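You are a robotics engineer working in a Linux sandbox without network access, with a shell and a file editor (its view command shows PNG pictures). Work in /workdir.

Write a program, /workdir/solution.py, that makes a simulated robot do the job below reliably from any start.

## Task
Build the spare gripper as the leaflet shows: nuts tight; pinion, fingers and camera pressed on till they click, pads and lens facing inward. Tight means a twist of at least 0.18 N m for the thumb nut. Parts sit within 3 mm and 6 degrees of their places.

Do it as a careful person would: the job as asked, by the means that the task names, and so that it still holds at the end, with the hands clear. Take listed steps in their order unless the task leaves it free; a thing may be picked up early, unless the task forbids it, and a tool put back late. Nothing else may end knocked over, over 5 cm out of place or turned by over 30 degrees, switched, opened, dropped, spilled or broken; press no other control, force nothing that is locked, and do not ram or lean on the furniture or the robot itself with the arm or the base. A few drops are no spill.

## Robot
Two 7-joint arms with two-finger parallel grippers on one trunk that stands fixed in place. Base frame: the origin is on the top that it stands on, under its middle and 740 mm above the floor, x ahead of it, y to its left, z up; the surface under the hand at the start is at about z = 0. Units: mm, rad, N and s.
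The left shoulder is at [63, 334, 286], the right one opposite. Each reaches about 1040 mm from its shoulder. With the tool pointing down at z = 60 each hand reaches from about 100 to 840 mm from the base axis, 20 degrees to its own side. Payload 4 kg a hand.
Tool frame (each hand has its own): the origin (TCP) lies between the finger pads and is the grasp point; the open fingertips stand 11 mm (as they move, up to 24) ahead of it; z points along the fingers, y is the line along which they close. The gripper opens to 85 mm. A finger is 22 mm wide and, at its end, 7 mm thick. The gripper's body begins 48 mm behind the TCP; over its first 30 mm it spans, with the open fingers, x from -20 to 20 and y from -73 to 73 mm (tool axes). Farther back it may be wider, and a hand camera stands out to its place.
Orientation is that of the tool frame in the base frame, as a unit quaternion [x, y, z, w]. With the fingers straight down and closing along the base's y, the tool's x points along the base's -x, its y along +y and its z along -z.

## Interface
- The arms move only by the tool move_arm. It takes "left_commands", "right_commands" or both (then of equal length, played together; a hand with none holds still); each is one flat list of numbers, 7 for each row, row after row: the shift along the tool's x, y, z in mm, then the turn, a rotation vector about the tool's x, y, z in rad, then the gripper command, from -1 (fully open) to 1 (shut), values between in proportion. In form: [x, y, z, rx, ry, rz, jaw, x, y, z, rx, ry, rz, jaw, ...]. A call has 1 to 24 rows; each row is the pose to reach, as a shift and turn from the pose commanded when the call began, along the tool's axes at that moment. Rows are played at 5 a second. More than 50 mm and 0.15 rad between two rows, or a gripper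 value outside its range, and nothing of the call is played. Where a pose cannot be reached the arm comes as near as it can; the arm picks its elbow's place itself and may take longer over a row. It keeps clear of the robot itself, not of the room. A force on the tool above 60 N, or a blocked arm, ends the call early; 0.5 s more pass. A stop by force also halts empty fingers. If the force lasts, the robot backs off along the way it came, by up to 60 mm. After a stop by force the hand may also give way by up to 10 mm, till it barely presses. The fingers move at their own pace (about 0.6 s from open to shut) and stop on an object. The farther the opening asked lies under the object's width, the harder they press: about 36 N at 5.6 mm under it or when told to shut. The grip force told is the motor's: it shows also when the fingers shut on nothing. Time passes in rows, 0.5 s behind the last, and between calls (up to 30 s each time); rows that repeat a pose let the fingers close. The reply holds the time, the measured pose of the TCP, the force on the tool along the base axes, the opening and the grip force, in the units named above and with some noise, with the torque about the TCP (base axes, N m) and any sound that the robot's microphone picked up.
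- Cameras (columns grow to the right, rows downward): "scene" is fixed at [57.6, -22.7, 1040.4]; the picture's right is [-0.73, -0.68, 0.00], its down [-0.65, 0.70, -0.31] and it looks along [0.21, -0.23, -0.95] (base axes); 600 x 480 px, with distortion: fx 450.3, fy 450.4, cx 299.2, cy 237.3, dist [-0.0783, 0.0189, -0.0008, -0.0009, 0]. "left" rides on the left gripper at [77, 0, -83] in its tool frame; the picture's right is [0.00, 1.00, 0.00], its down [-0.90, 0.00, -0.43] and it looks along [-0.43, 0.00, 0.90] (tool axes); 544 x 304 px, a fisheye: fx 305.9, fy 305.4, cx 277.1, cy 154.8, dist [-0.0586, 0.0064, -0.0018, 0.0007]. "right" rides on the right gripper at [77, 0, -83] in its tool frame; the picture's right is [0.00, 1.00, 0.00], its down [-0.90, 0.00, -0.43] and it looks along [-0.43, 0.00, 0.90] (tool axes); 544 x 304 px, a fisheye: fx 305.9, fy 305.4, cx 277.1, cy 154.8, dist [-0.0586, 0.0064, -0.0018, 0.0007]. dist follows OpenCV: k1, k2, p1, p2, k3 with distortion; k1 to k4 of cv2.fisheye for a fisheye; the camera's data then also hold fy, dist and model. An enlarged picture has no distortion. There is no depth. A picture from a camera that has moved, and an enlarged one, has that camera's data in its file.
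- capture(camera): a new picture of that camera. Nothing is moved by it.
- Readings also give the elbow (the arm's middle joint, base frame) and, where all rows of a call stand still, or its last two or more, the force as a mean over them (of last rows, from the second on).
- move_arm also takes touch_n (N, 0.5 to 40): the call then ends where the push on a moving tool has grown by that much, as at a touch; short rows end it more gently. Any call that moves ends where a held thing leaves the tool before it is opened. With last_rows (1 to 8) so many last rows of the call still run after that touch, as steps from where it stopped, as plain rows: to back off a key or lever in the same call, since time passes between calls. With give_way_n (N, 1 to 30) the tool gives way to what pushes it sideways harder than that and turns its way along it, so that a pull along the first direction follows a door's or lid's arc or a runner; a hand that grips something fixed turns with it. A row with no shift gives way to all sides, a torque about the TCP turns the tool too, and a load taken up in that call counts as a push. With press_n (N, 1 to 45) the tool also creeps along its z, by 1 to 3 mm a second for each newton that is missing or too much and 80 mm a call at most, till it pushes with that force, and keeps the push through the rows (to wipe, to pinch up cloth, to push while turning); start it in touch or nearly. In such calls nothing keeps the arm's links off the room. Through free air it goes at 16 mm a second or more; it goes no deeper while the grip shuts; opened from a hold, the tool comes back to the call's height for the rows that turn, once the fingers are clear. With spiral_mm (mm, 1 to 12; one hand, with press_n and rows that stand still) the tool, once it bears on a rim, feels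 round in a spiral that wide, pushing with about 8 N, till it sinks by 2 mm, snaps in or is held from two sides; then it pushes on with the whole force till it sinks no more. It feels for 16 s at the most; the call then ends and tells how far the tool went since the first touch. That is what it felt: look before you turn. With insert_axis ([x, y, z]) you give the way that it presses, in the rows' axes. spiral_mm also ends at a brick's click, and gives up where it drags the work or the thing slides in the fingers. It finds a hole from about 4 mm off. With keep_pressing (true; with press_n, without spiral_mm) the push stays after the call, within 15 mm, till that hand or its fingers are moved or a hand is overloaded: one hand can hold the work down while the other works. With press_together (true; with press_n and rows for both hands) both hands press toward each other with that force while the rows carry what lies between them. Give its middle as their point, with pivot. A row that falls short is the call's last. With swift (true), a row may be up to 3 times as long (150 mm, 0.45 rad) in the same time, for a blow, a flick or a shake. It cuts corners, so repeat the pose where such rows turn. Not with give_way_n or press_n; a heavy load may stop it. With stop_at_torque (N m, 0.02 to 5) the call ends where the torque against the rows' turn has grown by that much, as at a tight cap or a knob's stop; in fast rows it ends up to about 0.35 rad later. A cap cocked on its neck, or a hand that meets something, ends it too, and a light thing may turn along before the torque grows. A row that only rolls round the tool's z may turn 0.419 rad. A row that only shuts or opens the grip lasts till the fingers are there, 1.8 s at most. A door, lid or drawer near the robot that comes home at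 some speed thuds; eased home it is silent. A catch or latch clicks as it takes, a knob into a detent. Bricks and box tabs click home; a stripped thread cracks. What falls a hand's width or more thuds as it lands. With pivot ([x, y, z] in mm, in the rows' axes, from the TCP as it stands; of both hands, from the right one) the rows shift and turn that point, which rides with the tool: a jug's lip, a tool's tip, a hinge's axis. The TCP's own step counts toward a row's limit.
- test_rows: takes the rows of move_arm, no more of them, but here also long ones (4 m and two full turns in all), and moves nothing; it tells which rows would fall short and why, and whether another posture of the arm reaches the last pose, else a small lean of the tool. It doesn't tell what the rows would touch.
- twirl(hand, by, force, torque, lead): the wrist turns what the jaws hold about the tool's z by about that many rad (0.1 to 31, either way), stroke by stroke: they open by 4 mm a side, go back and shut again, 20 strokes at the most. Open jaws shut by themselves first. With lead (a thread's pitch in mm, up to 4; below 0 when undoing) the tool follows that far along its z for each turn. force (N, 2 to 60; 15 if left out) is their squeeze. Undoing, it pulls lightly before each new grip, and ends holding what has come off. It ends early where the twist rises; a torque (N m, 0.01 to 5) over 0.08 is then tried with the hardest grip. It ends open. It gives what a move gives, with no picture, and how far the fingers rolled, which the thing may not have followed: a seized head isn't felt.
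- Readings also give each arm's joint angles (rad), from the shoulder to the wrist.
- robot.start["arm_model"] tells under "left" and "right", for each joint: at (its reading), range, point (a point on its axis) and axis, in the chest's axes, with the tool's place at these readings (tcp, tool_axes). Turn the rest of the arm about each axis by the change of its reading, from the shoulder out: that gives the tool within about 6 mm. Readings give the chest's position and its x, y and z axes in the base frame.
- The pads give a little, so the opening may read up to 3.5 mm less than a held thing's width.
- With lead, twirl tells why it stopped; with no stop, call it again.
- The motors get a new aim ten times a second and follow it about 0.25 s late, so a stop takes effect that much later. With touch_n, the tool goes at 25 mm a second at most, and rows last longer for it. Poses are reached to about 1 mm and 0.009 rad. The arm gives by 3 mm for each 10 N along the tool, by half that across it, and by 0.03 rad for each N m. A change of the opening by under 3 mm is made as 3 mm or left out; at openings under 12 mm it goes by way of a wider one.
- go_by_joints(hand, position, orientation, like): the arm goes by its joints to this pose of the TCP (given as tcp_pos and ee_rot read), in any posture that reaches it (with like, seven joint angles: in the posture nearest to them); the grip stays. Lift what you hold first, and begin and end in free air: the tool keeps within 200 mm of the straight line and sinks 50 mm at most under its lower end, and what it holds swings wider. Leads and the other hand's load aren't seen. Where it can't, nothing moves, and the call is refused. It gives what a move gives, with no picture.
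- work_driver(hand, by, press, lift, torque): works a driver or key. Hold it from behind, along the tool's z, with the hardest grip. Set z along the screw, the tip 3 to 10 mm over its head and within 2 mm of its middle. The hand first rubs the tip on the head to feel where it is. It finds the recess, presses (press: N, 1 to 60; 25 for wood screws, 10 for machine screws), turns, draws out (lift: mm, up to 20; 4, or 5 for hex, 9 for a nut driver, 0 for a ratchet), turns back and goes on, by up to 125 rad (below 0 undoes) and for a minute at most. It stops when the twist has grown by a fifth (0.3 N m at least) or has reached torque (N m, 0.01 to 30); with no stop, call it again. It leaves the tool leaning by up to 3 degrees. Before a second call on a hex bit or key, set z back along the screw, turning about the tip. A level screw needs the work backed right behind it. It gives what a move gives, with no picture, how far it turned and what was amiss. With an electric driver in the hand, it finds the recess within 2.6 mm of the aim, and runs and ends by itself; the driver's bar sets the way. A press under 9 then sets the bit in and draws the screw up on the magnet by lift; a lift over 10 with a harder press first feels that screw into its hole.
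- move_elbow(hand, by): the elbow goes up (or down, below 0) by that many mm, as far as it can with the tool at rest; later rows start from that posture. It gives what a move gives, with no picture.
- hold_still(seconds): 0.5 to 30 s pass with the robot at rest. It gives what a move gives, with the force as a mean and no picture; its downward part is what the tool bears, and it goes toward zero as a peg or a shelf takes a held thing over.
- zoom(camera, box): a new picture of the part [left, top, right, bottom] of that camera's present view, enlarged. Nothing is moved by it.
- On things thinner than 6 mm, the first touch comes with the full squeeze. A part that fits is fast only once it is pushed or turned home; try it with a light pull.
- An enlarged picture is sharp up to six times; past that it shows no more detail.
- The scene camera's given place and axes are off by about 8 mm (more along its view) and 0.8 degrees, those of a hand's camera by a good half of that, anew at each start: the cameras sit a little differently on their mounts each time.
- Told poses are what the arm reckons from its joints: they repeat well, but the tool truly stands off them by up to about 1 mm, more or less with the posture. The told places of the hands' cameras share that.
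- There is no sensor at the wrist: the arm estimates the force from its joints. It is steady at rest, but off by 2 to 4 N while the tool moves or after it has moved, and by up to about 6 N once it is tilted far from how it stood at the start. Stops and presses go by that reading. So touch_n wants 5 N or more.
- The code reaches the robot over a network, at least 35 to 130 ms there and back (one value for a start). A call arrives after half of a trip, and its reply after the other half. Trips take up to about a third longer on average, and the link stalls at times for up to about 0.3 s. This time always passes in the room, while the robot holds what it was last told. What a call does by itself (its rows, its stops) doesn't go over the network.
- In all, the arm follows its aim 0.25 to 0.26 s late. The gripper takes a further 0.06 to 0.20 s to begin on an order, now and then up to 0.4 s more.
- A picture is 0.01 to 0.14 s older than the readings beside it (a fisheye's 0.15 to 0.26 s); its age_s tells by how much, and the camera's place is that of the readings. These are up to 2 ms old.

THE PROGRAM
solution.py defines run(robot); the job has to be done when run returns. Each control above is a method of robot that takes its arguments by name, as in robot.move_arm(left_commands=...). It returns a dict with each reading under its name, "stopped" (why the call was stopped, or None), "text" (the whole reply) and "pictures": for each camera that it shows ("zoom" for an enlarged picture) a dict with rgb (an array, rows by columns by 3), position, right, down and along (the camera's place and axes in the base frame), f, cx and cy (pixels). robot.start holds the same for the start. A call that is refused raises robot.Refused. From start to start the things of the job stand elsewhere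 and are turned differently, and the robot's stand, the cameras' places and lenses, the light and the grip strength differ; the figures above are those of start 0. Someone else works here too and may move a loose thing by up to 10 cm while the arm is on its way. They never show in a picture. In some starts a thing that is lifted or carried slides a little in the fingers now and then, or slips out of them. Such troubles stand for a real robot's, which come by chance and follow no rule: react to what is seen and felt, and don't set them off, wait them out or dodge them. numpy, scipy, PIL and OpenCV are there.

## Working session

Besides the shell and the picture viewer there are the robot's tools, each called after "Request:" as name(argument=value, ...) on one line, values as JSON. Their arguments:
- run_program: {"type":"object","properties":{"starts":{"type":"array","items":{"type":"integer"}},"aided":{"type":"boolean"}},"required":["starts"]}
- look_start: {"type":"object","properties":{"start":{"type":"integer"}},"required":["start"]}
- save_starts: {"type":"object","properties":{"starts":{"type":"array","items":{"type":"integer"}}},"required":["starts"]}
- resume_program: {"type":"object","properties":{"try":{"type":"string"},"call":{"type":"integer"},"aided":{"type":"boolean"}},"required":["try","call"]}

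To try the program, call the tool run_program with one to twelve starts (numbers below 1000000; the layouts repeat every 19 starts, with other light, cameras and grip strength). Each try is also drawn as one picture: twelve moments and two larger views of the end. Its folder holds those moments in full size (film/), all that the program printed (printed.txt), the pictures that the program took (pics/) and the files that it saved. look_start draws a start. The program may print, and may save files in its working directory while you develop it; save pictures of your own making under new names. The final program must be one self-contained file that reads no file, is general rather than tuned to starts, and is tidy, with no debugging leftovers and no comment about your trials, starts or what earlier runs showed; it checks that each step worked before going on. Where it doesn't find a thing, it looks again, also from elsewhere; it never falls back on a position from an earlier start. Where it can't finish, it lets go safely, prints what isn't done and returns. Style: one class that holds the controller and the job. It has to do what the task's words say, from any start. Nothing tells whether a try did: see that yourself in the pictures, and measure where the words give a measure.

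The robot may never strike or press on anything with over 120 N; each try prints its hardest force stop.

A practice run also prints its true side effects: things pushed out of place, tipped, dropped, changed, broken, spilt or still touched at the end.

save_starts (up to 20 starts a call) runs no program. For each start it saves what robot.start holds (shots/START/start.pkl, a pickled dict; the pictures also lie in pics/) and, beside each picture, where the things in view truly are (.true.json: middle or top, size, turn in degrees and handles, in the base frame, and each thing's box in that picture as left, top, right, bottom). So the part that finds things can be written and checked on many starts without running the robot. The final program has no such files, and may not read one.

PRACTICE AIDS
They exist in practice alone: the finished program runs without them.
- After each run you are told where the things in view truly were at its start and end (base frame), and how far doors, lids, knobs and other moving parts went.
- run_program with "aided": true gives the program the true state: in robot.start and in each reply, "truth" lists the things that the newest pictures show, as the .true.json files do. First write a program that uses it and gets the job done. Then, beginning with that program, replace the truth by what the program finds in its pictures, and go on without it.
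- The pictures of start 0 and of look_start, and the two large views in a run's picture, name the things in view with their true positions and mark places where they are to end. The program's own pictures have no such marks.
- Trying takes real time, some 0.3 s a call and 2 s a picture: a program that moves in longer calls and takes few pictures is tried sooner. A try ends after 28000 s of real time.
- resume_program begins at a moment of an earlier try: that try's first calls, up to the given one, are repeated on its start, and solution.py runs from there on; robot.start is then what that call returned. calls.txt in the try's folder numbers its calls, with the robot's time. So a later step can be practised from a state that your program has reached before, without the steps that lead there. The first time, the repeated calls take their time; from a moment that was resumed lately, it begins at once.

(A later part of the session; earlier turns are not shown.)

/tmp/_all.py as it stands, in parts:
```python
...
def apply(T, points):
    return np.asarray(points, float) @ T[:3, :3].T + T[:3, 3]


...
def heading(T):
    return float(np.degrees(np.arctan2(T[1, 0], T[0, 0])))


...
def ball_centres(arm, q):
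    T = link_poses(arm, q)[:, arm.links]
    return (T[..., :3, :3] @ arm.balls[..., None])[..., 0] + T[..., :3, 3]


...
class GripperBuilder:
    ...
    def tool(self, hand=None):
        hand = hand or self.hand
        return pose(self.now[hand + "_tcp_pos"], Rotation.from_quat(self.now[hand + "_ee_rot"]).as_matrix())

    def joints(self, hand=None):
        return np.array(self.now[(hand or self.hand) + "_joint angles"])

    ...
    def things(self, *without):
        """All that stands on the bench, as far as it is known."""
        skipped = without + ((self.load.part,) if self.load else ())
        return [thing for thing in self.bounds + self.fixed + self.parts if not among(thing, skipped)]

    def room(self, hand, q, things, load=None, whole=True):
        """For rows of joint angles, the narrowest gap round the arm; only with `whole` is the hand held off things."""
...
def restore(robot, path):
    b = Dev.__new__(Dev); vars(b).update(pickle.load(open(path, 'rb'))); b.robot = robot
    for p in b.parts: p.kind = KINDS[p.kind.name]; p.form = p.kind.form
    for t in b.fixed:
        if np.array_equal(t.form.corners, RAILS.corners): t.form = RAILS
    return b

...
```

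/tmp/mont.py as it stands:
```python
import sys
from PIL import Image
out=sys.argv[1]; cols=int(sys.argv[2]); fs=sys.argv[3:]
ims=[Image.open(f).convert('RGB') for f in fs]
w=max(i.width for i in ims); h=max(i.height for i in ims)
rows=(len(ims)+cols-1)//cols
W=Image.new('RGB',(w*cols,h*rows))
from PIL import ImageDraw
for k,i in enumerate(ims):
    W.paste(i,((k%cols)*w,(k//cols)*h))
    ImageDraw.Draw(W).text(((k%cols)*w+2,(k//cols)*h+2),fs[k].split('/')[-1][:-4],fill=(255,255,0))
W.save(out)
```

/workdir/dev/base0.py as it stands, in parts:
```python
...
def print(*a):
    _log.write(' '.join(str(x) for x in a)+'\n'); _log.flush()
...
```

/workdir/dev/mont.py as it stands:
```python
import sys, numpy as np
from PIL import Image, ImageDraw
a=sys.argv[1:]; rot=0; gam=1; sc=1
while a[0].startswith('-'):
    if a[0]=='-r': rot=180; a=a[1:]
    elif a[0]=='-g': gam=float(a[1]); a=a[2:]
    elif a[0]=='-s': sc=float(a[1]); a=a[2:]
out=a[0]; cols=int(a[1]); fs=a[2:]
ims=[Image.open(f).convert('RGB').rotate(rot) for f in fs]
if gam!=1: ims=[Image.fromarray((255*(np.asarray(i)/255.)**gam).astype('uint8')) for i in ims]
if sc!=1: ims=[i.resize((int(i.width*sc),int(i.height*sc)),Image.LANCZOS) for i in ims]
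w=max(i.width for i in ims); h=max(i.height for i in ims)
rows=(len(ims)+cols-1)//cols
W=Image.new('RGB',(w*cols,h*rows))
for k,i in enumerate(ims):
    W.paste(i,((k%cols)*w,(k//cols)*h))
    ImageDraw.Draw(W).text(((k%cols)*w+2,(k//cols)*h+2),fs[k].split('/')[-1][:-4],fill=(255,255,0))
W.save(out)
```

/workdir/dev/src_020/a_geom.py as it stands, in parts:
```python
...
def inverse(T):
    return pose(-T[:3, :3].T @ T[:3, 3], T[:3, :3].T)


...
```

```bash
cd /workdir; python dev/mont.py -g 0.7 /tmp/m.png 2 runs/022_start10/pics/000_scene.png runs/022_start10/pics/000_left.png; head -3 runs/022_start10/log.txt | cut -c1-200; cat > /tmp/t.py <<'EOF'
exec(open('/workdir/dev/h.py').read())
b=restore(None,'/workdir/runs/022_start10/trouble21.pkl'); c=restore(None,'/workdir/runs/022_start10/getting_ready.pkl')
print(b.site[:3,3],heading(b.site),c.site[:3,3],heading(c.site))
T=b.tool('left'); print(T.round(2)); print(apply(inverse(c.site),T[:3,3]))
print(apply(inverse(c.site),ball_centres(b.arms['left'],b.joints('left')[None])[0]).round()[[4,8,9,10,11,12,13,14,15,16,18,19,20,21,23,24,25,26]])
print(b.rest, b.room('left',b.joints('left')[None],b.things()))
EOF
python /tmp/t.py
```

```text
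===== getting ready 0.00
  #1 1.40 move_ l  [536.7 -86.1 281.9] lean 0 F [0.1, -0.1, 0.0] M [0.02, 0.01, -0.01] w 24.80 g 0.00  
  #2 2.50 hold_ l {'seconds': 0.5} [536.7 -86.  281.9] lean 0 F [0.1, 0.0, 0.1] M [0.01, 0.01, -0.01] w 24.80 g 0.10  
[ 230. -150.    0.] -47.5 [ 216.66 -164.76   -0.02] -44.99811843655439
[[  0.18  -0.98   0.01 492.8 ]
 [ -0.98  -0.18  -0.03 260.3 ]
 [  0.03  -0.    -1.   413.2 ]
 [  0.     0.     0.     1.  ]]
[-105.27  495.59  413.51]
[[-363.  315.  688.]
 [-155.  468.  716.]
 [-112.  501.  722.]
 [-111.  500.  667.]
 [-110.  499.  628.]
 [-109.  498.  578.]
 [-108.  498.  533.]
 [-107.  497.  488.]
 [-144.  522.  511.]
 [ -42.  452.  513.]
 [ -75.  445.  565.]
 [-133.  459.  485.]
 [-134.  455.  451.]
 [-131.  458.  417.]
 [ -47.  486.  565.]
 [ -81.  535.  485.]
 [ -78.  537.  451.]
 [ -79.  534.  417.]]
{'left': array([-0.53, -0.25, -0.  ,  1.7 ,  0.  ,  1.68,  0.01]), 'right': array([ 0.33, -0.57,  1.09,  1.55,  0.52,  1.84, -0.74])} [28.91]
```

View /tmp/m.png

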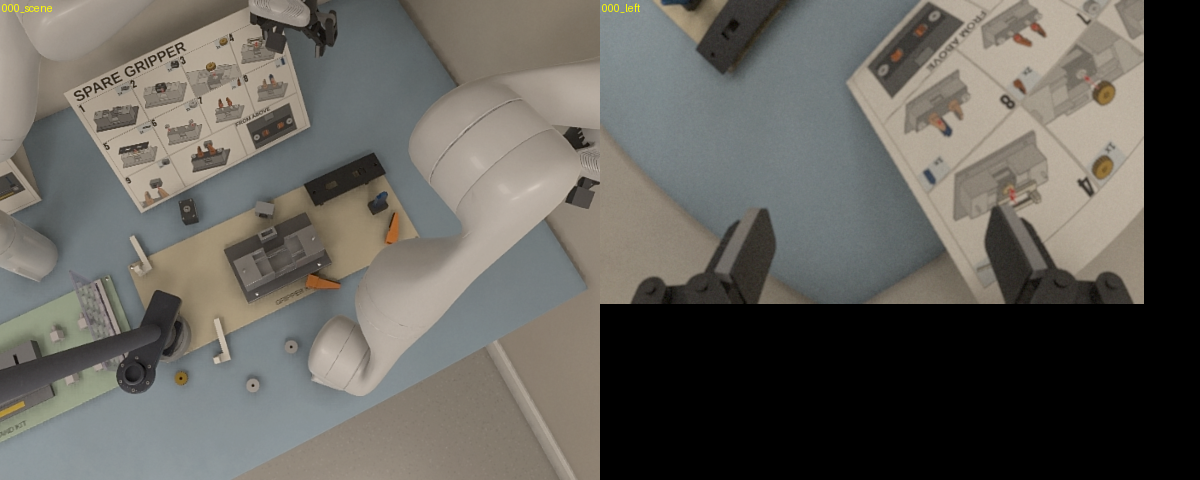

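```bash
cd /workdir; ls runs/022_start12/pics | grep png | awk -F_ '$1>765 && $1<790' | tr '\n' ' '; grep -n "#77[7-9] \|#78[0-4] " runs/022_start12/log.txt | cut -c1-260;  python dev/mont.py -g 0.7 -s 0.7 /tmp/m.png 4 $(ls runs/022_start12/pics/*.png | awk -F'/' '{n=$NF+0} n>765 && n<783')
```

```text
766_zoom.png 772_zoom.png 781_zoom.png 784_zoom.png 788_zoom.png 852:  #778 1396.50 hold_ l {'seconds': 0.5} [240.59  19.68 128.71] lean 0 F [0.8, 0.7, -0.4] M [-0.32, -0.01, -0.13] w 24.10 g 38.70  
853:  #779 1399.00 go_by l  [160.35 -40.64 125.19] lean 0 F [2.0, 1.7, -0.1] M [-0.33, 0.29, -0.05] w 24.10 g 38.60 [ 0.85  0.78 -0.02  1.3   0.02  1.06  0.7 ] 
854:  #780 1399.00 test_ l  [160.35 -40.64 125.19] lean 0 F [2.0, 1.7, -0.1] M [-0.33, 0.29, -0.05] w 24.10 g 38.60  every row is in reach
855:  #781 1400.20 hold_ l {'seconds': 0.5} [160.55 -40.14 124.39] lean 0 F [1.9, 1.3, 0.4] M [-0.32, 0.16, -0.2] w 24.10 g 39.10  
858:  #783 1401.80 hold_ l {'seconds': 0.5} [160.55 -40.14 124.49] lean 0 F [1.9, 1.0, 0.3] M [-0.29, 0.14, -0.19] w 24.10 g 38.40  
859:  #784 1404.80 go_by l  [ -41.1  -149.27  137.36] lean 0 F [-1.1, 0.1, -0.2] M [-0.08, -0.12, -0.34] w 0.00 g 27.20 [ 1.24  0.76 -0.05  1.29  0.03  1.09  0.29] stopped (left hand): the held thing left the tool; the commanded pose is now the measured one
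```

View /tmp/m.png

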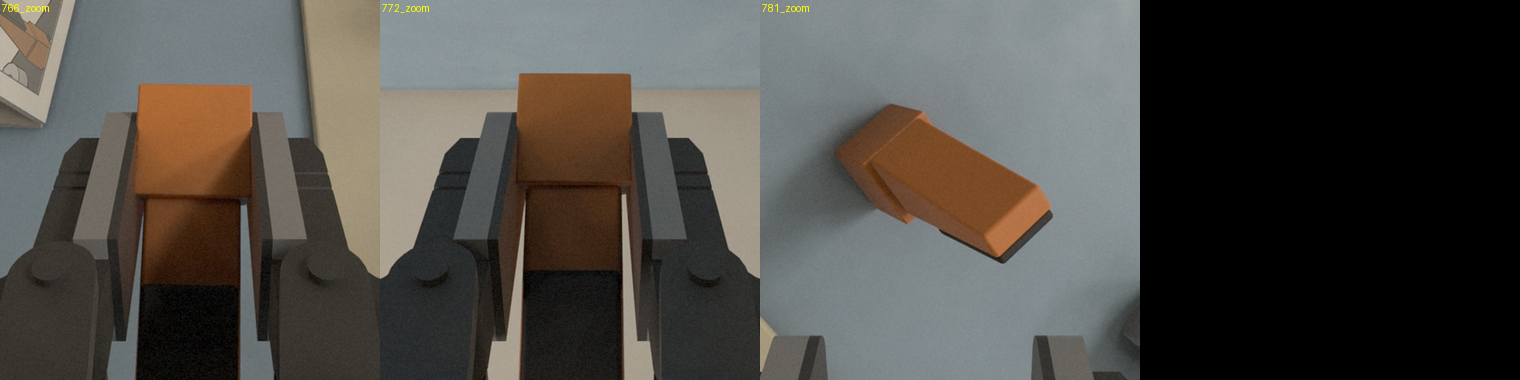

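```bash
cd /workdir && wc -l src/* dev/*.py && cat src/a_geom.py src/b_models.py
```

```text
   157 src/a_geom.py
   172 src/b_models.py
   200 src/c_vision.py
   223 src/cc_find.py
   102 src/d_arm.py
   444 src/e_job.py
   147 src/ef_look.py
   364 src/f_work.py
   111 dev/base0.py
     4 dev/build.py
   127 dev/devrun.py
    16 dev/e1.py
    20 dev/e2.py
    12 dev/e3.py
    18 dev/e4.py
    33 dev/e5.py
     4 dev/ed.py
    35 dev/h.py
    42 dev/m_dims.py
    16 dev/m_gather.py
    22 dev/m_housing.py
    17 dev/m_housing2.py
    28 dev/m_pads.py
    27 dev/m_pads2.py
    41 dev/m_parts.py
    18 dev/mont.py
     8 dev/t1.py
    15 dev/t2.py
    15 dev/t3.py
    16 dev/t4.py
    23 dev/t5.py
    13 dev/t6.py
     7 dev/t_bench.py
    19 dev/t_blob.py
    19 dev/t_leaf.py
    19 dev/t_rec.py
    66 dev/tools.py
     1 dev/x1.py
    23 dev/x2.py
     2 dev/x3.py
     6 dev/x4.py
    20 dev/x5.py
  2672 total
"""Builds the spare gripper: finds the parts with the hand cameras and fits them in the leaflet's order."""
import itertools
import re
from functools import lru_cache
from types import SimpleNamespace as Record

import cv2
import numpy as np
from numpy.linalg import inv as inverse
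from scipy import ndimage
from scipy.spatial import ConvexHull, cKDTree
from scipy.spatial.transform import Rotation

X, Y, Z = np.eye(3)


# ---------------------------------------------------------------- poses (4 x 4 matrices, mm)

def unit(v):
    return v / np.maximum(np.linalg.norm(v, axis=-1, keepdims=True), 1e-12)


def pose(position=(0, 0, 0), rotation=np.eye(3)):
    T = np.eye(4)
    T[:3, :3], T[:3, 3] = rotation, position
    return T


def shift(x=0.0, y=0.0, z=0.0):
    return pose((x, y, z))


def turn(axis, degrees):
    return pose(rotation=Rotation.from_rotvec(np.radians(degrees) * unit(np.asarray(axis, float))).as_matrix())


def twist(step):
    """The pose given by a shift and a rotation vector."""
    return pose(step[:3], Rotation.from_rotvec(step[3:6]).as_matrix())


def twist_of(T):
    return np.r_[T[:3, 3], Rotation.from_matrix(T[:3, :3]).as_rotvec()]


def apply(T, points):
    return np.asarray(points, float) @ T[:3, :3].T + T[:3, 3]


def angle(a, b):
    """Degrees between two directions."""
    return float(np.degrees(np.arccos(np.clip(unit(a) @ unit(b), -1, 1))))


def gap(A, B):
    """Distance (mm) and angle (degrees) between two poses."""
    step = twist_of(inverse(A) @ B)
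    return np.linalg.norm(step[:3]), np.degrees(np.linalg.norm(step[3:]))


def heading(T):
    return float(np.degrees(np.arctan2(T[1, 0], T[0, 0])))


def aligning(a, b):
    """The smallest turn that takes direction a to direction b."""
    axis = np.cross(a, b)
    if np.linalg.norm(axis) < 1e-9:
        axis = np.cross(a, X if abs(unit(a)[0]) < 0.9 else Y)
    return turn(axis, angle(a, b))


# ---------------------------------------------------------------- shapes made of convex solids

def slab(x0, x1, y0, y1, z):
    return [[x0, y0, z], [x1, y0, z], [x1, y1, z], [x0, y1, z]]


def box(x0, x1, y0, y1, z0, z1, top=0.0, foot=0.0, steep=1.0):
    """Corners of a box whose upper or lower rim may be chamfered."""
    corners = slab(x0, x1, y0, y1, z0 + steep * foot) + slab(x0, x1, y0, y1, z1 - steep * top)
    for c, z in ((top, z1), (foot, z0)):
        if c:
            corners += slab(x0 + c, x1 - c, y0 + c, y1 - c, z)
    return np.array(corners, float)


def lathe(levels, x=0.0, y=0.0, sides=16):
    """Corners of a round solid, given as (radius, height) pairs."""
    a = np.arange(sides) * 2 * np.pi / sides
    return np.concatenate([np.c_[x + r * np.cos(a), y + r * np.sin(a), np.full(sides, z)] for r, z in levels])


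def disc(r, z0, z1, x=0.0, y=0.0, sides=16):
    return lathe([(r, z0), (r, z1)], x, y, sides)


def shape(solids):
    """A shape from (corners, paint) pairs: its face planes, and its edges as pairs of corner numbers."""
    planes, starts, paints, edges, frames, count = [], [], [], [], [], 0
    for corners, paint in solids:
        hull = ConvexHull(corners)
        faces = np.array([e for i, e in enumerate(hull.equations)
                          if not (np.abs(hull.equations[:i] - e).max(1) < 1e-4).any()])
        on = np.abs(corners @ faces[:, :3].T + faces[:, 3]) < 1e-3
        shared = on.astype(int) @ on.T
        pairs = np.argwhere(np.triu(shared, 1) >= 2)
        edges += list(count + pairs)
        frames.append(np.concatenate([np.linspace(a, b, 2 + int(np.linalg.norm(b - a) / 4)) for a, b in corners[pairs]]))
        starts.append(len(planes))
        planes += list(faces)
        paints += [paint] * len(faces)
        count += len(corners)
    corners = np.concatenate([c for c, _ in solids])
    beads = np.unique(np.concatenate(frames).round(1), axis=0)
    low, high = corners.min(0), corners.max(0)
    return Record(solids=solids, corners=corners, planes=np.array(planes), starts=np.array(starts),
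                  paints=np.array(paints), edges=np.array(edges), frames=frames, beads=beads,
                  low=low, high=high, middle=(low + high) / 2, radius=np.linalg.norm(high - low) / 2)


def cast(form, origin, rays):
    """Where rays from one origin first meet a shape: the multiple of each ray (inf for a miss) and the face."""
    slope = (rays @ form.planes[:, :3].T).astype(np.float32)
    slope[np.abs(slope) < 1e-7] = 1e-7
    t = -(form.planes[:, :3] @ origin + form.planes[:, 3]).astype(np.float32) / slope
    entering = np.where(slope < 0, t, -np.inf)
    enter = np.maximum.reduceat(entering, form.starts, axis=1)
    leave = np.minimum.reduceat(np.where(slope > 0, t, np.inf), form.starts, axis=1)
    enter[(enter > leave) | (enter <= 0)] = np.inf
    first, reach = enter.argmin(1), enter.min(1)
    owner = np.searchsorted(form.starts, np.arange(len(form.planes)), side="right") - 1
    return reach, np.where(owner == first[:, None], entering, -np.inf).argmax(1)


def clearance(form, T, points, enough):
    """How far points lie outside of a shape at pose T, at least; negative inside, and rough beyond `enough`."""
    local = (points - T[:3, 3]) @ T[:3, :3]
    room = np.linalg.norm(local - np.clip(local, form.low, form.high), axis=-1)
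    near = room < enough
    if near.any():
        heights = form.planes[:, :3] @ local[near].T + form.planes[:, 3:]
        faces = np.maximum.reduceat(heights, form.starts, axis=0).min(0)
        room[near] = np.where(room[near] > 0, np.maximum(room[near], faces), faces)
    return room


def apart(form, T, things, enough=6.0):
    """The narrowest gap between a shape at pose T and the things, up to `enough`."""
    least = enough
    for thing in things:
        if np.linalg.norm(apply(T, form.middle) - apply(thing.T, thing.form.middle)) < form.radius + thing.form.radius:
            least = min(least, clearance(thing.form, thing.T, apply(T, form.beads), enough).min(),
                        clearance(form, T, apply(thing.T, thing.form.beads), enough).min())
    return least


# ---------------------------------------------------------------- the kit
# The housing's frame: origin on the table under the motor's axis, x along the racks, y toward the bracket.

HALF = turn(Z, 180)
OVER = turn(X, 180)


def moved(T, solids):
    return [(apply(T, corners), paint) for corners, paint in solids]


def doubled(solids):
    """Solids together with their copies half a turn round z."""
    return solids + moved(HALF, solids)


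def hold(centre, across, width, depths):
    """A place to grip: the axis that the jaws close along, and how far past the centre their tips may go."""
    return Record(T=pose(centre, np.c_[np.cross(across, -Z if across[2] == 0 else X), across,
                                       -Z if across[2] == 0 else X]), width=width, depths=depths)


def kind(name, solids, holds, alike=(np.eye(4),), body=None, floors=(3,)):
    """A kind of part.

    alike lists the turns that leave it the same, body is a plainer shape for keeping clear, and floors are the
    heights that it may lie at: on the bench, or in a stand of its own.
    """
    form = shape(body or solids)
    counts = np.ceil((form.high - form.low) / 29)
    cell = (form.high - form.low) / counts
    balls = form.low + cell * (np.array(list(np.ndindex(*counts.astype(int)))) + 0.5)
    return Record(name=name, look=shape(solids), paint=solids[0][1], form=form, holds=holds, alike=list(alike),
                  balls=balls, ball_radius=np.linalg.norm(cell) / 2, top=(0, 0, form.high[2]),
                  period=360 / sum(same[2, 2] > 0 for same in alike), floors=floors)


def wheel(count, height):
    return [turn(Z, 360 * k / count) @ flip for flip in (np.eye(4), shift(z=height) @ OVER) for k in range(count)]


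STUD_X, SOCKET_Y, MAT_TOP = 74.1, 60.1, 6.0
HOUSING = shape([(c, "metal") for c in (
    box(-94.6, 94.6, -49.3, 74.1, MAT_TOP, 18), box(-22.9, 22.9, -28, 28, 18, 23.6),
    box(-17.9, -12.5, 51.2, 69.1, 18, 41.6), box(12.5, 17.9, 51.2, 69.1, 18, 41.6),
    box(-12.5, 12.5, 51.2, 55.7, 18, 41.6), box(-12.5, 12.5, 64.5, 69.1, 18, 41.6))] + doubled([(c, "metal") for c in (
        box(22.9, 86, -28, 28, 18, 61.8), box(48.8, 86, -28, 28, 61.8, 72), box(22.5, 49.9, 24, 28, 61.8, 72, top=1),
        box(22.5, 49.9, -28, -24, 61.8, 72, top=1), box(22.5, 49.9, -13, -7.55, 61.8, 69, top=1),
        box(-22.9, 22.9, 15.5, 20.6, 23.6, 30.5, top=1), lathe([(3, 72), (3, 86.2), (2, 87.2)], x=STUD_X))]))

MOTOR = kind("motor", [(box(-22, 22, -15, 15, 0, 35.2, foot=1.5, steep=1.5), "dark"), (disc(7.1, 35.2, 38.2), "steel"),
                       (lathe([(3, 38.2), (3, 45), (2, 46.4)]), "steel")]
             + doubled([(box(-17.1, 17.1, 15, 15.05, 13.3, 25.6), "label")]),
             [hold((x, 0, 24), Y, 30, (9, 3)) for x in (0, -9, 9)] + [hold((0, 0, 20), X, 44, (9, 3))],
             [np.eye(4), HALF])
TOOTH = np.array([[x, y, z] for z in (0, 9) for x, y in ((11.3, -1.46), (11.3, 1.46), (13.27, 0.54), (13.27, -0.54))])
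PINION = kind("pinion", [(disc(11.6, 0, 9, sides=20), "brass"), (disc(3.3, -0.03, 9.03), "hole")]
              + [(apply(turn(Z, 18 * k), TOOTH), "brass") for k in range(20)],
              [hold((0, 0, 4.5), Y, 26, (3, 1.5, 0, -1.5))], wheel(20, 9), [(disc(13, 0, 9, sides=20), "brass")])
RACK = kind("rack", [(box(-8, 76.1, -23.6, -13.2, 0, 9.1, foot=1), "cream"), (box(-8, 8.1, -14.2, 7.1, 0, 9.1, foot=1), "cream"),
                     (box(-6, 6, -6, 6, 9.1, 32.1, top=1.45, steep=1.6), "cream")],
            [hold((0, 0, 21), axis, 12, (9, 6, 3)) for axis in (Y, X)] + [hold((36, -17.7, 4.5), Y, 11.6, (3, 1, -1))])
COVER = kind("cover", [(box(-86, 86, -27.8, 27.8, 0, 5), "dark")]
             + doubled([(disc(3.8, -0.03, 5.03, x=STUD_X), "hole"), (box(20.4, 47.7, -7.3, 7.3, -0.03, 5.03), "hole")]),
             [hold((0, 0, 2.5), Y, 56, (7, 4, 1.2, -0.5))], wheel(2, 5), floors=(18, 3))
NUT = kind("nut", [(disc(13.1, 5, 16, sides=12), "steel"), (disc(7, 0, 5), "steel"), (disc(3.3, -0.03, 16.03), "hole")],
           [hold((0, 0, 9), apply(turn(Z, 15), Y), 25.2, (6.5, 4.5, 2.5, 0.5))], wheel(12, 16)[:12])
FINGER = kind("finger", [(box(-10.9, 10.9, -10.9, 10.9, 0, 20.8), "orange"), (box(8.9, 11.7, -8.4, 8.4, 36.3, 66.6), "dark"),
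                         (np.array(slab(-10.85, 8.9, -8.6, 8.6, 20.8) + slab(2.1, 8.9, -8.6, 8.6, 67.7)), "orange"),
                         (box(-6.4, 6.4, -6.4, 6.4, -0.03, 1), "hole")],
              [hold((3, 0, 46), Y, 17.7, (13, 6))] + [hold((0, 0, 13), axis, 22, (7, 4, 1)) for axis in (X, Y)])
BRACKET = kind("bracket", [(box(-12, 12, -4, 4, 0, 65), "blue"), (box(-6, 6, -4, 4, 65, 75, top=1.15, steep=1.6), "blue")],
               [hold((0, 0, 52), X, 24, (12, 2.5, 0)), hold((0, 0, 52), Y, 8, (12,))], [np.eye(4), HALF],
               floors=(9, 3))
CAMERA = kind("camera", [(box(-18.9, 18.9, -11.9, 11.9, 0, 29.9), "grey"), (box(-6.4, 6.4, -4.4, 4.4, -0.03, 1), "hole"),
                         (apply(shift(z=18) @ turn(X, 90), disc(9, 11.9, 17, sides=24)), "dark")],
              [hold((0, 0, 16), X, 38, (9, 4)), hold((0, 0, 15), Z, 30, (9, 4))])

KINDS = {k.name: k for k in (MOTOR, PINION, RACK, COVER, NUT, FINGER, BRACKET, CAMERA)}


@lru_cache(maxsize=None)
def rests(name):
    """The poses in which a kind of part can lie on a level top, with its middle over the origin."""
    kind, found = KINDS[name], []
    solids = [corners for corners, paint in kind.form.solids if paint != "hole"]
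    corners = np.concatenate(solids)
    centre = np.average([c.mean(0) for c in solids], 0, [ConvexHull(c).volume for c in solids])
    for plane in sorted(ConvexHull(corners).equations, key=lambda plane: plane[2]):
        T = aligning(plane[:3], -Z)
        points = apply(T, corners)
        foot = ConvexHull(points[points[:, 2] < points[:, 2].min() + 0.1, :2], qhull_options="QJ")
        steady = (foot.equations @ np.r_[apply(T, centre)[:2], 1]).max() < -0.7
        if steady and all(angle(same[:3, :3] @ plane[:3], -P[2, :3]) > 8 for P in found for same in kind.alike):
            found.append(shift(*-apply(T, kind.form.middle)[:2], -points[:, 2].min()) @ T)
    return found


def nearest_alike(kind, T, wanted):
    """The same pose of a part, named so that it lies nearest to a wanted one."""
    return max((T @ same for same in kind.alike), key=lambda P: np.trace(P[:3, :3].T @ wanted[:3, :3]))


def step(name, part, seat, entry, on=None, button=None, thread=0.0):
    """A step of the leaflet.

    The seat is given in the frame of the housing, or of the part of the step named by `on`. The part meets its
    guides `entry` over the seat, is clicked home by a push on its `button`, or is screwed down by `thread`.
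    """
    return Record(name=name, kind=part, seat=seat, entry=entry, on=on, button=button, thread=thread)


STEPS = [step("motor", MOTOR, shift(z=24), 48),
         step("pinion", PINION, shift(z=38.4), 9, "motor", (0, 0, 9)),
         step("first rack", RACK, shift(-34, 0, 62), 11),
         step("second rack", RACK, HALF @ shift(-34, 0, 62), 11),
         step("cover", COVER, shift(z=72), 22),
         step("first nut", NUT, shift(STUD_X, 0, 77), 5, thread=6),
         step("second nut", NUT, shift(-STUD_X, 0, 77), 5, thread=6),
         step("first finger", FINGER, shift(z=16), 16, "first rack", (5.5, 0, 67.6)),
         step("second finger", FINGER, shift(z=16), 16, "second rack", (5.5, 0, 67.6)),
         step("bracket", BRACKET, shift(0, SOCKET_Y, 22), 20),
         step("camera", CAMERA, shift(z=65), 10, "bracket", (0, 0, 30))]

# The bench round the housing, as (x0, x1, y0, y1): its top, the kit's mat and the mat of the kit next to it.
TABLE, MAT, NEXT_MAT = (-1200, 565, -337, 563), (-290, 290, -87, 133), (-950, -330, -85, 133)
BOUNDS = [shape([(c, "bench")]) for c in (
    box(-1200, 600, -400, 600, -60, 0), box(*MAT, 0, MAT_TOP), box(*NEXT_MAT, 0, MAT_TOP),
    box(-1200, 660, 570, 630, 0, 1500), box(590, 650, -900, 630, 0, 1500))]
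RAILS = shape([(box(x, x + 10, 73, 127, MAT_TOP, 17.5), "bench") for x in (135, 235)])
FITTINGS = [shape([(c, "bench")]) for c in (
    box(222, 258, 7.5, 33.5, MAT_TOP, 24), box(-377, -346, -79, 128, 0, 25), box(-367, -356, -74, 124, 0, 152),
    box(-950, -377, -85, 133, 0, 45), box(-835, -405, 350, 560, 0, 270))]
LEAFLET = shape([(np.array(slab(-210, 210, -97, 97, 0) + slab(-210, 210, 36, 42, 266)), "paper")])
ROUND_LEAFLET = shape([(np.array(slab(-218, 218, -102, 105, 0) + slab(-218, 218, 31, 50, 272)), "paper")])


# ---------------------------------------------------------------- the robot's shape

def tip(width):
    """How far the fingertips stand ahead of the TCP at an opening."""
    return np.sqrt(57.15 ** 2 - (width / 2 - 5.5) ** 2) - 32.8


def pad_solids(width):
    rim = [(s * x, z + tip(width)) for x, z in ((11, -37.5), (11, -3), (10.1, -0.9), (8, 0)) for s in (1, -1)]
    return [(np.array([[x, width / 2 + y, z] for y in sides for x, z in rim]), paint)
            for sides, paint in (((0, 1.55), "dark"), ((1.55, 6.6), "steel"))]


@lru_cache(maxsize=None)
def hand_shape(width):
    """The hand in the tool's frame, at an opening."""
    y, z, out = width / 2, tip(width), 63 + width / 8.5
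    links = slab(-14, 14, y + 2, y + 18, z - 38) + slab(-14, 14, y + 2, y + 31, z - 44)
    links += slab(-19, 19, 10, out, -65) + slab(-19, 19, 10, out, -88)
    return shape(doubled(pad_solids(width) + [(box(-7.5, 7.5, y + 6, y + 13.5, z - 40, z - 6), "dark"),
                                              (np.array(links), "dark")])
                 + [(c, "dark") for c in (box(-20, 20, -40, 40, -100, -46), disc(40, -230, -85, sides=10),
                                          box(-56, -32, -18, 18, -118, -80), box(62, 97, -15, 15, -115, -78),
                                          box(35, 80, -46, 46, -165, -138))])


MAST = [shape([(c, "robot")]) for c in (
    disc(52, 0, 88, sides=12), box(-115, 72, -35, 35, 86, 112),
    np.array(slab(-22, 22, -22, 22, 105) + slab(-240, -196, -22, 22, 980)), box(-260, 120, -70, 70, 960, 1150))]
PEDESTAL = shape([(disc(50, 0, 215, sides=12), "robot"), (disc(64, 215, 340, sides=12), "robot")])
LIMB = shape([(lathe([(30, -58), (62, -24), (62, 24), (30, 58)], sides=8), "robot")])
CAMERA_TURN = Rotation.from_euler("xyz", (-25.5, 0, 90), degrees=True).as_matrix()
CAMERA_PLACE = pose((77, 0, -82.5), CAMERA_TURN)
```

```bash
cd /workdir && cat src/d_arm.py
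```

```text
# ---------------------------------------------------------------- arm kinematics

# Balls that cover an arm: (link, height over the shoulder with the arm straight up, radius), then the hand's.
ARM_BALLS = [(2, h, 50) for h in (150, 220, 290, 355)] + [(3, 421, 62)] + [(4, h, 48) for h in (490, 555, 620, 680)]
ARM_BALLS += [(5, 735, 54), (6, 790, 48)]
HAND_BALLS = [(0, 0, -215, 47), (0, 0, -165, 44), (0, 0, -120, 42), (0, 0, -75, 42), (-44, 0, -99, 28),
              (80, 0, -98, 28), (0, 0, 6, 21)]
HAND_BALLS += [(x, s * y, z, r) for s in (1, -1) for x, y, z, r in
               ((58, 25, -151, 33), (0, 46, -72, 30), (0, 50, -38, 26), (0, 46, -4, 19), (0, 22, 6, 21))]
SWIVELS = np.radians([0, -12, 12, -25, 25, -40, 40, -58, 58])
JOINT_MARGIN = np.array([0.12, 0.1, 0.12, 0.035, 0.12, 0.07, 0.14])


def make_arm(model, chest):
    """An arm's joints as they lie when it stands straight up."""
    points, axes, T = [], [], chest
    for point, axis, reading in zip(model["point"], model["axis"], model["at"]):
        points.append(apply(T, point))
        axes.append(unit(T[:3, :3] @ axis))
        T = T @ shift(*point) @ turn(axis, -np.degrees(reading)) @ shift(*-np.array(point))
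    points, axes = np.array(points), np.array(axes)
    tool = T @ pose(model["tcp"], Rotation.from_matrix(np.array(model["tool_axes"]).T).as_matrix())
    spins = np.array([np.cross(np.eye(3), axis) for axis in axes])
    heights = points[:, 2]
    balls = [(link, [*points[link, :2], heights[1] + height], r) for link, height, r in ARM_BALLS]
    balls += [(6, apply(tool, ball[:3]), ball[3]) for ball in HAND_BALLS]
    return Record(points=points, spins=spins, signs=np.sign(axes.sum(1)), limits=np.array(model["range"]),
                  tool=shift(*-points[6]) @ tool, shoulder=np.r_[points[0, :2], heights[1]],
                  upper=heights[3] - heights[1], fore=heights[5] - heights[3], hand=tool[2, 3] - heights[5],
                  links=np.array([b[0] for b in balls]), radii=np.array([b[2] for b in balls], float),
                  balls=np.array([b[1] - points[b[0]] for b in balls]))


def link_poses(arm, q):
    """The poses of the seven links for rows of joint angles."""
    sin, cos = np.sin(q)[..., None, None], np.cos(q)[..., None, None]
    T = np.tile(np.eye(4), (len(q), 7, 1, 1))
    T[..., :3, :3] += sin * arm.spins + (1 - cos) * (arm.spins @ arm.spins)
    T[..., :3, 3] = np.diff(arm.points, axis=0, prepend=np.zeros((1, 3)))
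    for i in range(1, 7):
        T[:, i] = T[:, i - 1] @ T[:, i]
    return T


def tool_poses(arm, q):
    return link_poses(arm, q)[:, 6] @ arm.tool


def ball_centres(arm, q):
    T = link_poses(arm, q)[:, arm.links]
    return (T[..., :3, :3] @ arm.balls[..., None])[..., 0] + T[..., :3, 3]


def three_angles(R, sign):
    """Turns about z, y and z that make up the rotations; sign is that of the middle one."""
    return np.c_[np.arctan2(sign * R[:, 1, 2], sign * R[:, 0, 2]), sign * np.arccos(np.clip(R[:, 2, 2], -1, 1)),
                 np.arctan2(sign * R[:, 2, 1], -sign * R[:, 2, 0])]


def postures(arm, T):
    """Rows of joint angles that reach a tool pose: each place of the elbow, each way of shoulder and wrist."""
    swivel, shoulder, wrist = np.array(list(itertools.product(SWIVELS, (1, -1), (1, -1)))).T
    reach = np.tile(T[:3, 3] - arm.hand * T[:3, 2] - arm.shoulder, (len(swivel), 1))
    if not 200 < np.linalg.norm(reach[0]) < arm.upper + arm.fore:
        return np.zeros((0, 7))
    for _ in range(3):
        far, along = np.linalg.norm(reach, axis=1, keepdims=True), unit(reach)
        up = unit(Z - along[:, 2:] * along)
        out = np.cos(swivel)[:, None] * up + np.sin(swivel)[:, None] * np.cross(along, up)
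        cos = np.clip((arm.upper ** 2 + far ** 2 - arm.fore ** 2) / (2 * arm.upper * far), -1, 0.9999)
        upper = cos * along + np.sqrt(1 - cos ** 2) * out
        fore, hinge = unit(reach - arm.upper * upper), np.cross(out, along)
        frames = [np.stack([np.cross(hinge, link), hinge, link], 2) for link in (upper, fore)]
        left_over = frames[1].transpose(0, 2, 1) @ T[:3, :3] @ arm.tool[:3, :3].T
        q = arm.signs * np.c_[three_angles(frames[0], shoulder), np.arccos(np.clip((upper * fore).sum(1), -1, 1)),
                              three_angles(left_over, wrist)]
        miss = T[:3, 3] - tool_poses(arm, q)[:, :3, 3]
        reach = reach + miss
    return q[(leeway(arm, q) > 0).all(1) & (np.linalg.norm(miss, axis=1) < 4) & (q[:, 3] > 0.3)]


def leeway(arm, q):
    """How far each joint may still turn."""
    return np.minimum(q - arm.limits[:, 0], arm.limits[:, 1] - q) - JOINT_MARGIN


def strain(arm, q):
    """How awkward postures are: near a joint's end, with the elbow aside, or with the wrist straight or turned over."""
    links = link_poses(arm, q)
    near_end = np.maximum(1 - leeway(arm, q) / (4 * JOINT_MARGIN), 0) ** 2
    return (1.5 * near_end.sum(1) + 2 * np.abs(links[:, 3, 2, 1]) + 0.25 * np.abs(q[:, [2, 4]]).sum(1)
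            + 4 * np.maximum(0.5 - np.abs(q[:, 5]), 0) + 3 * np.maximum(0.7 - q[:, 3], 0))


def chain(start, rings):
    """Through how many of the sets of postures an arm can go on from a posture in small steps."""
    for count, q in enumerate(rings):
        change = np.abs(q - start).max(1)
        if not len(q) or change.min() > 0.75:
            return count
        start = q[change.argmin()]
    return len(rings)
```

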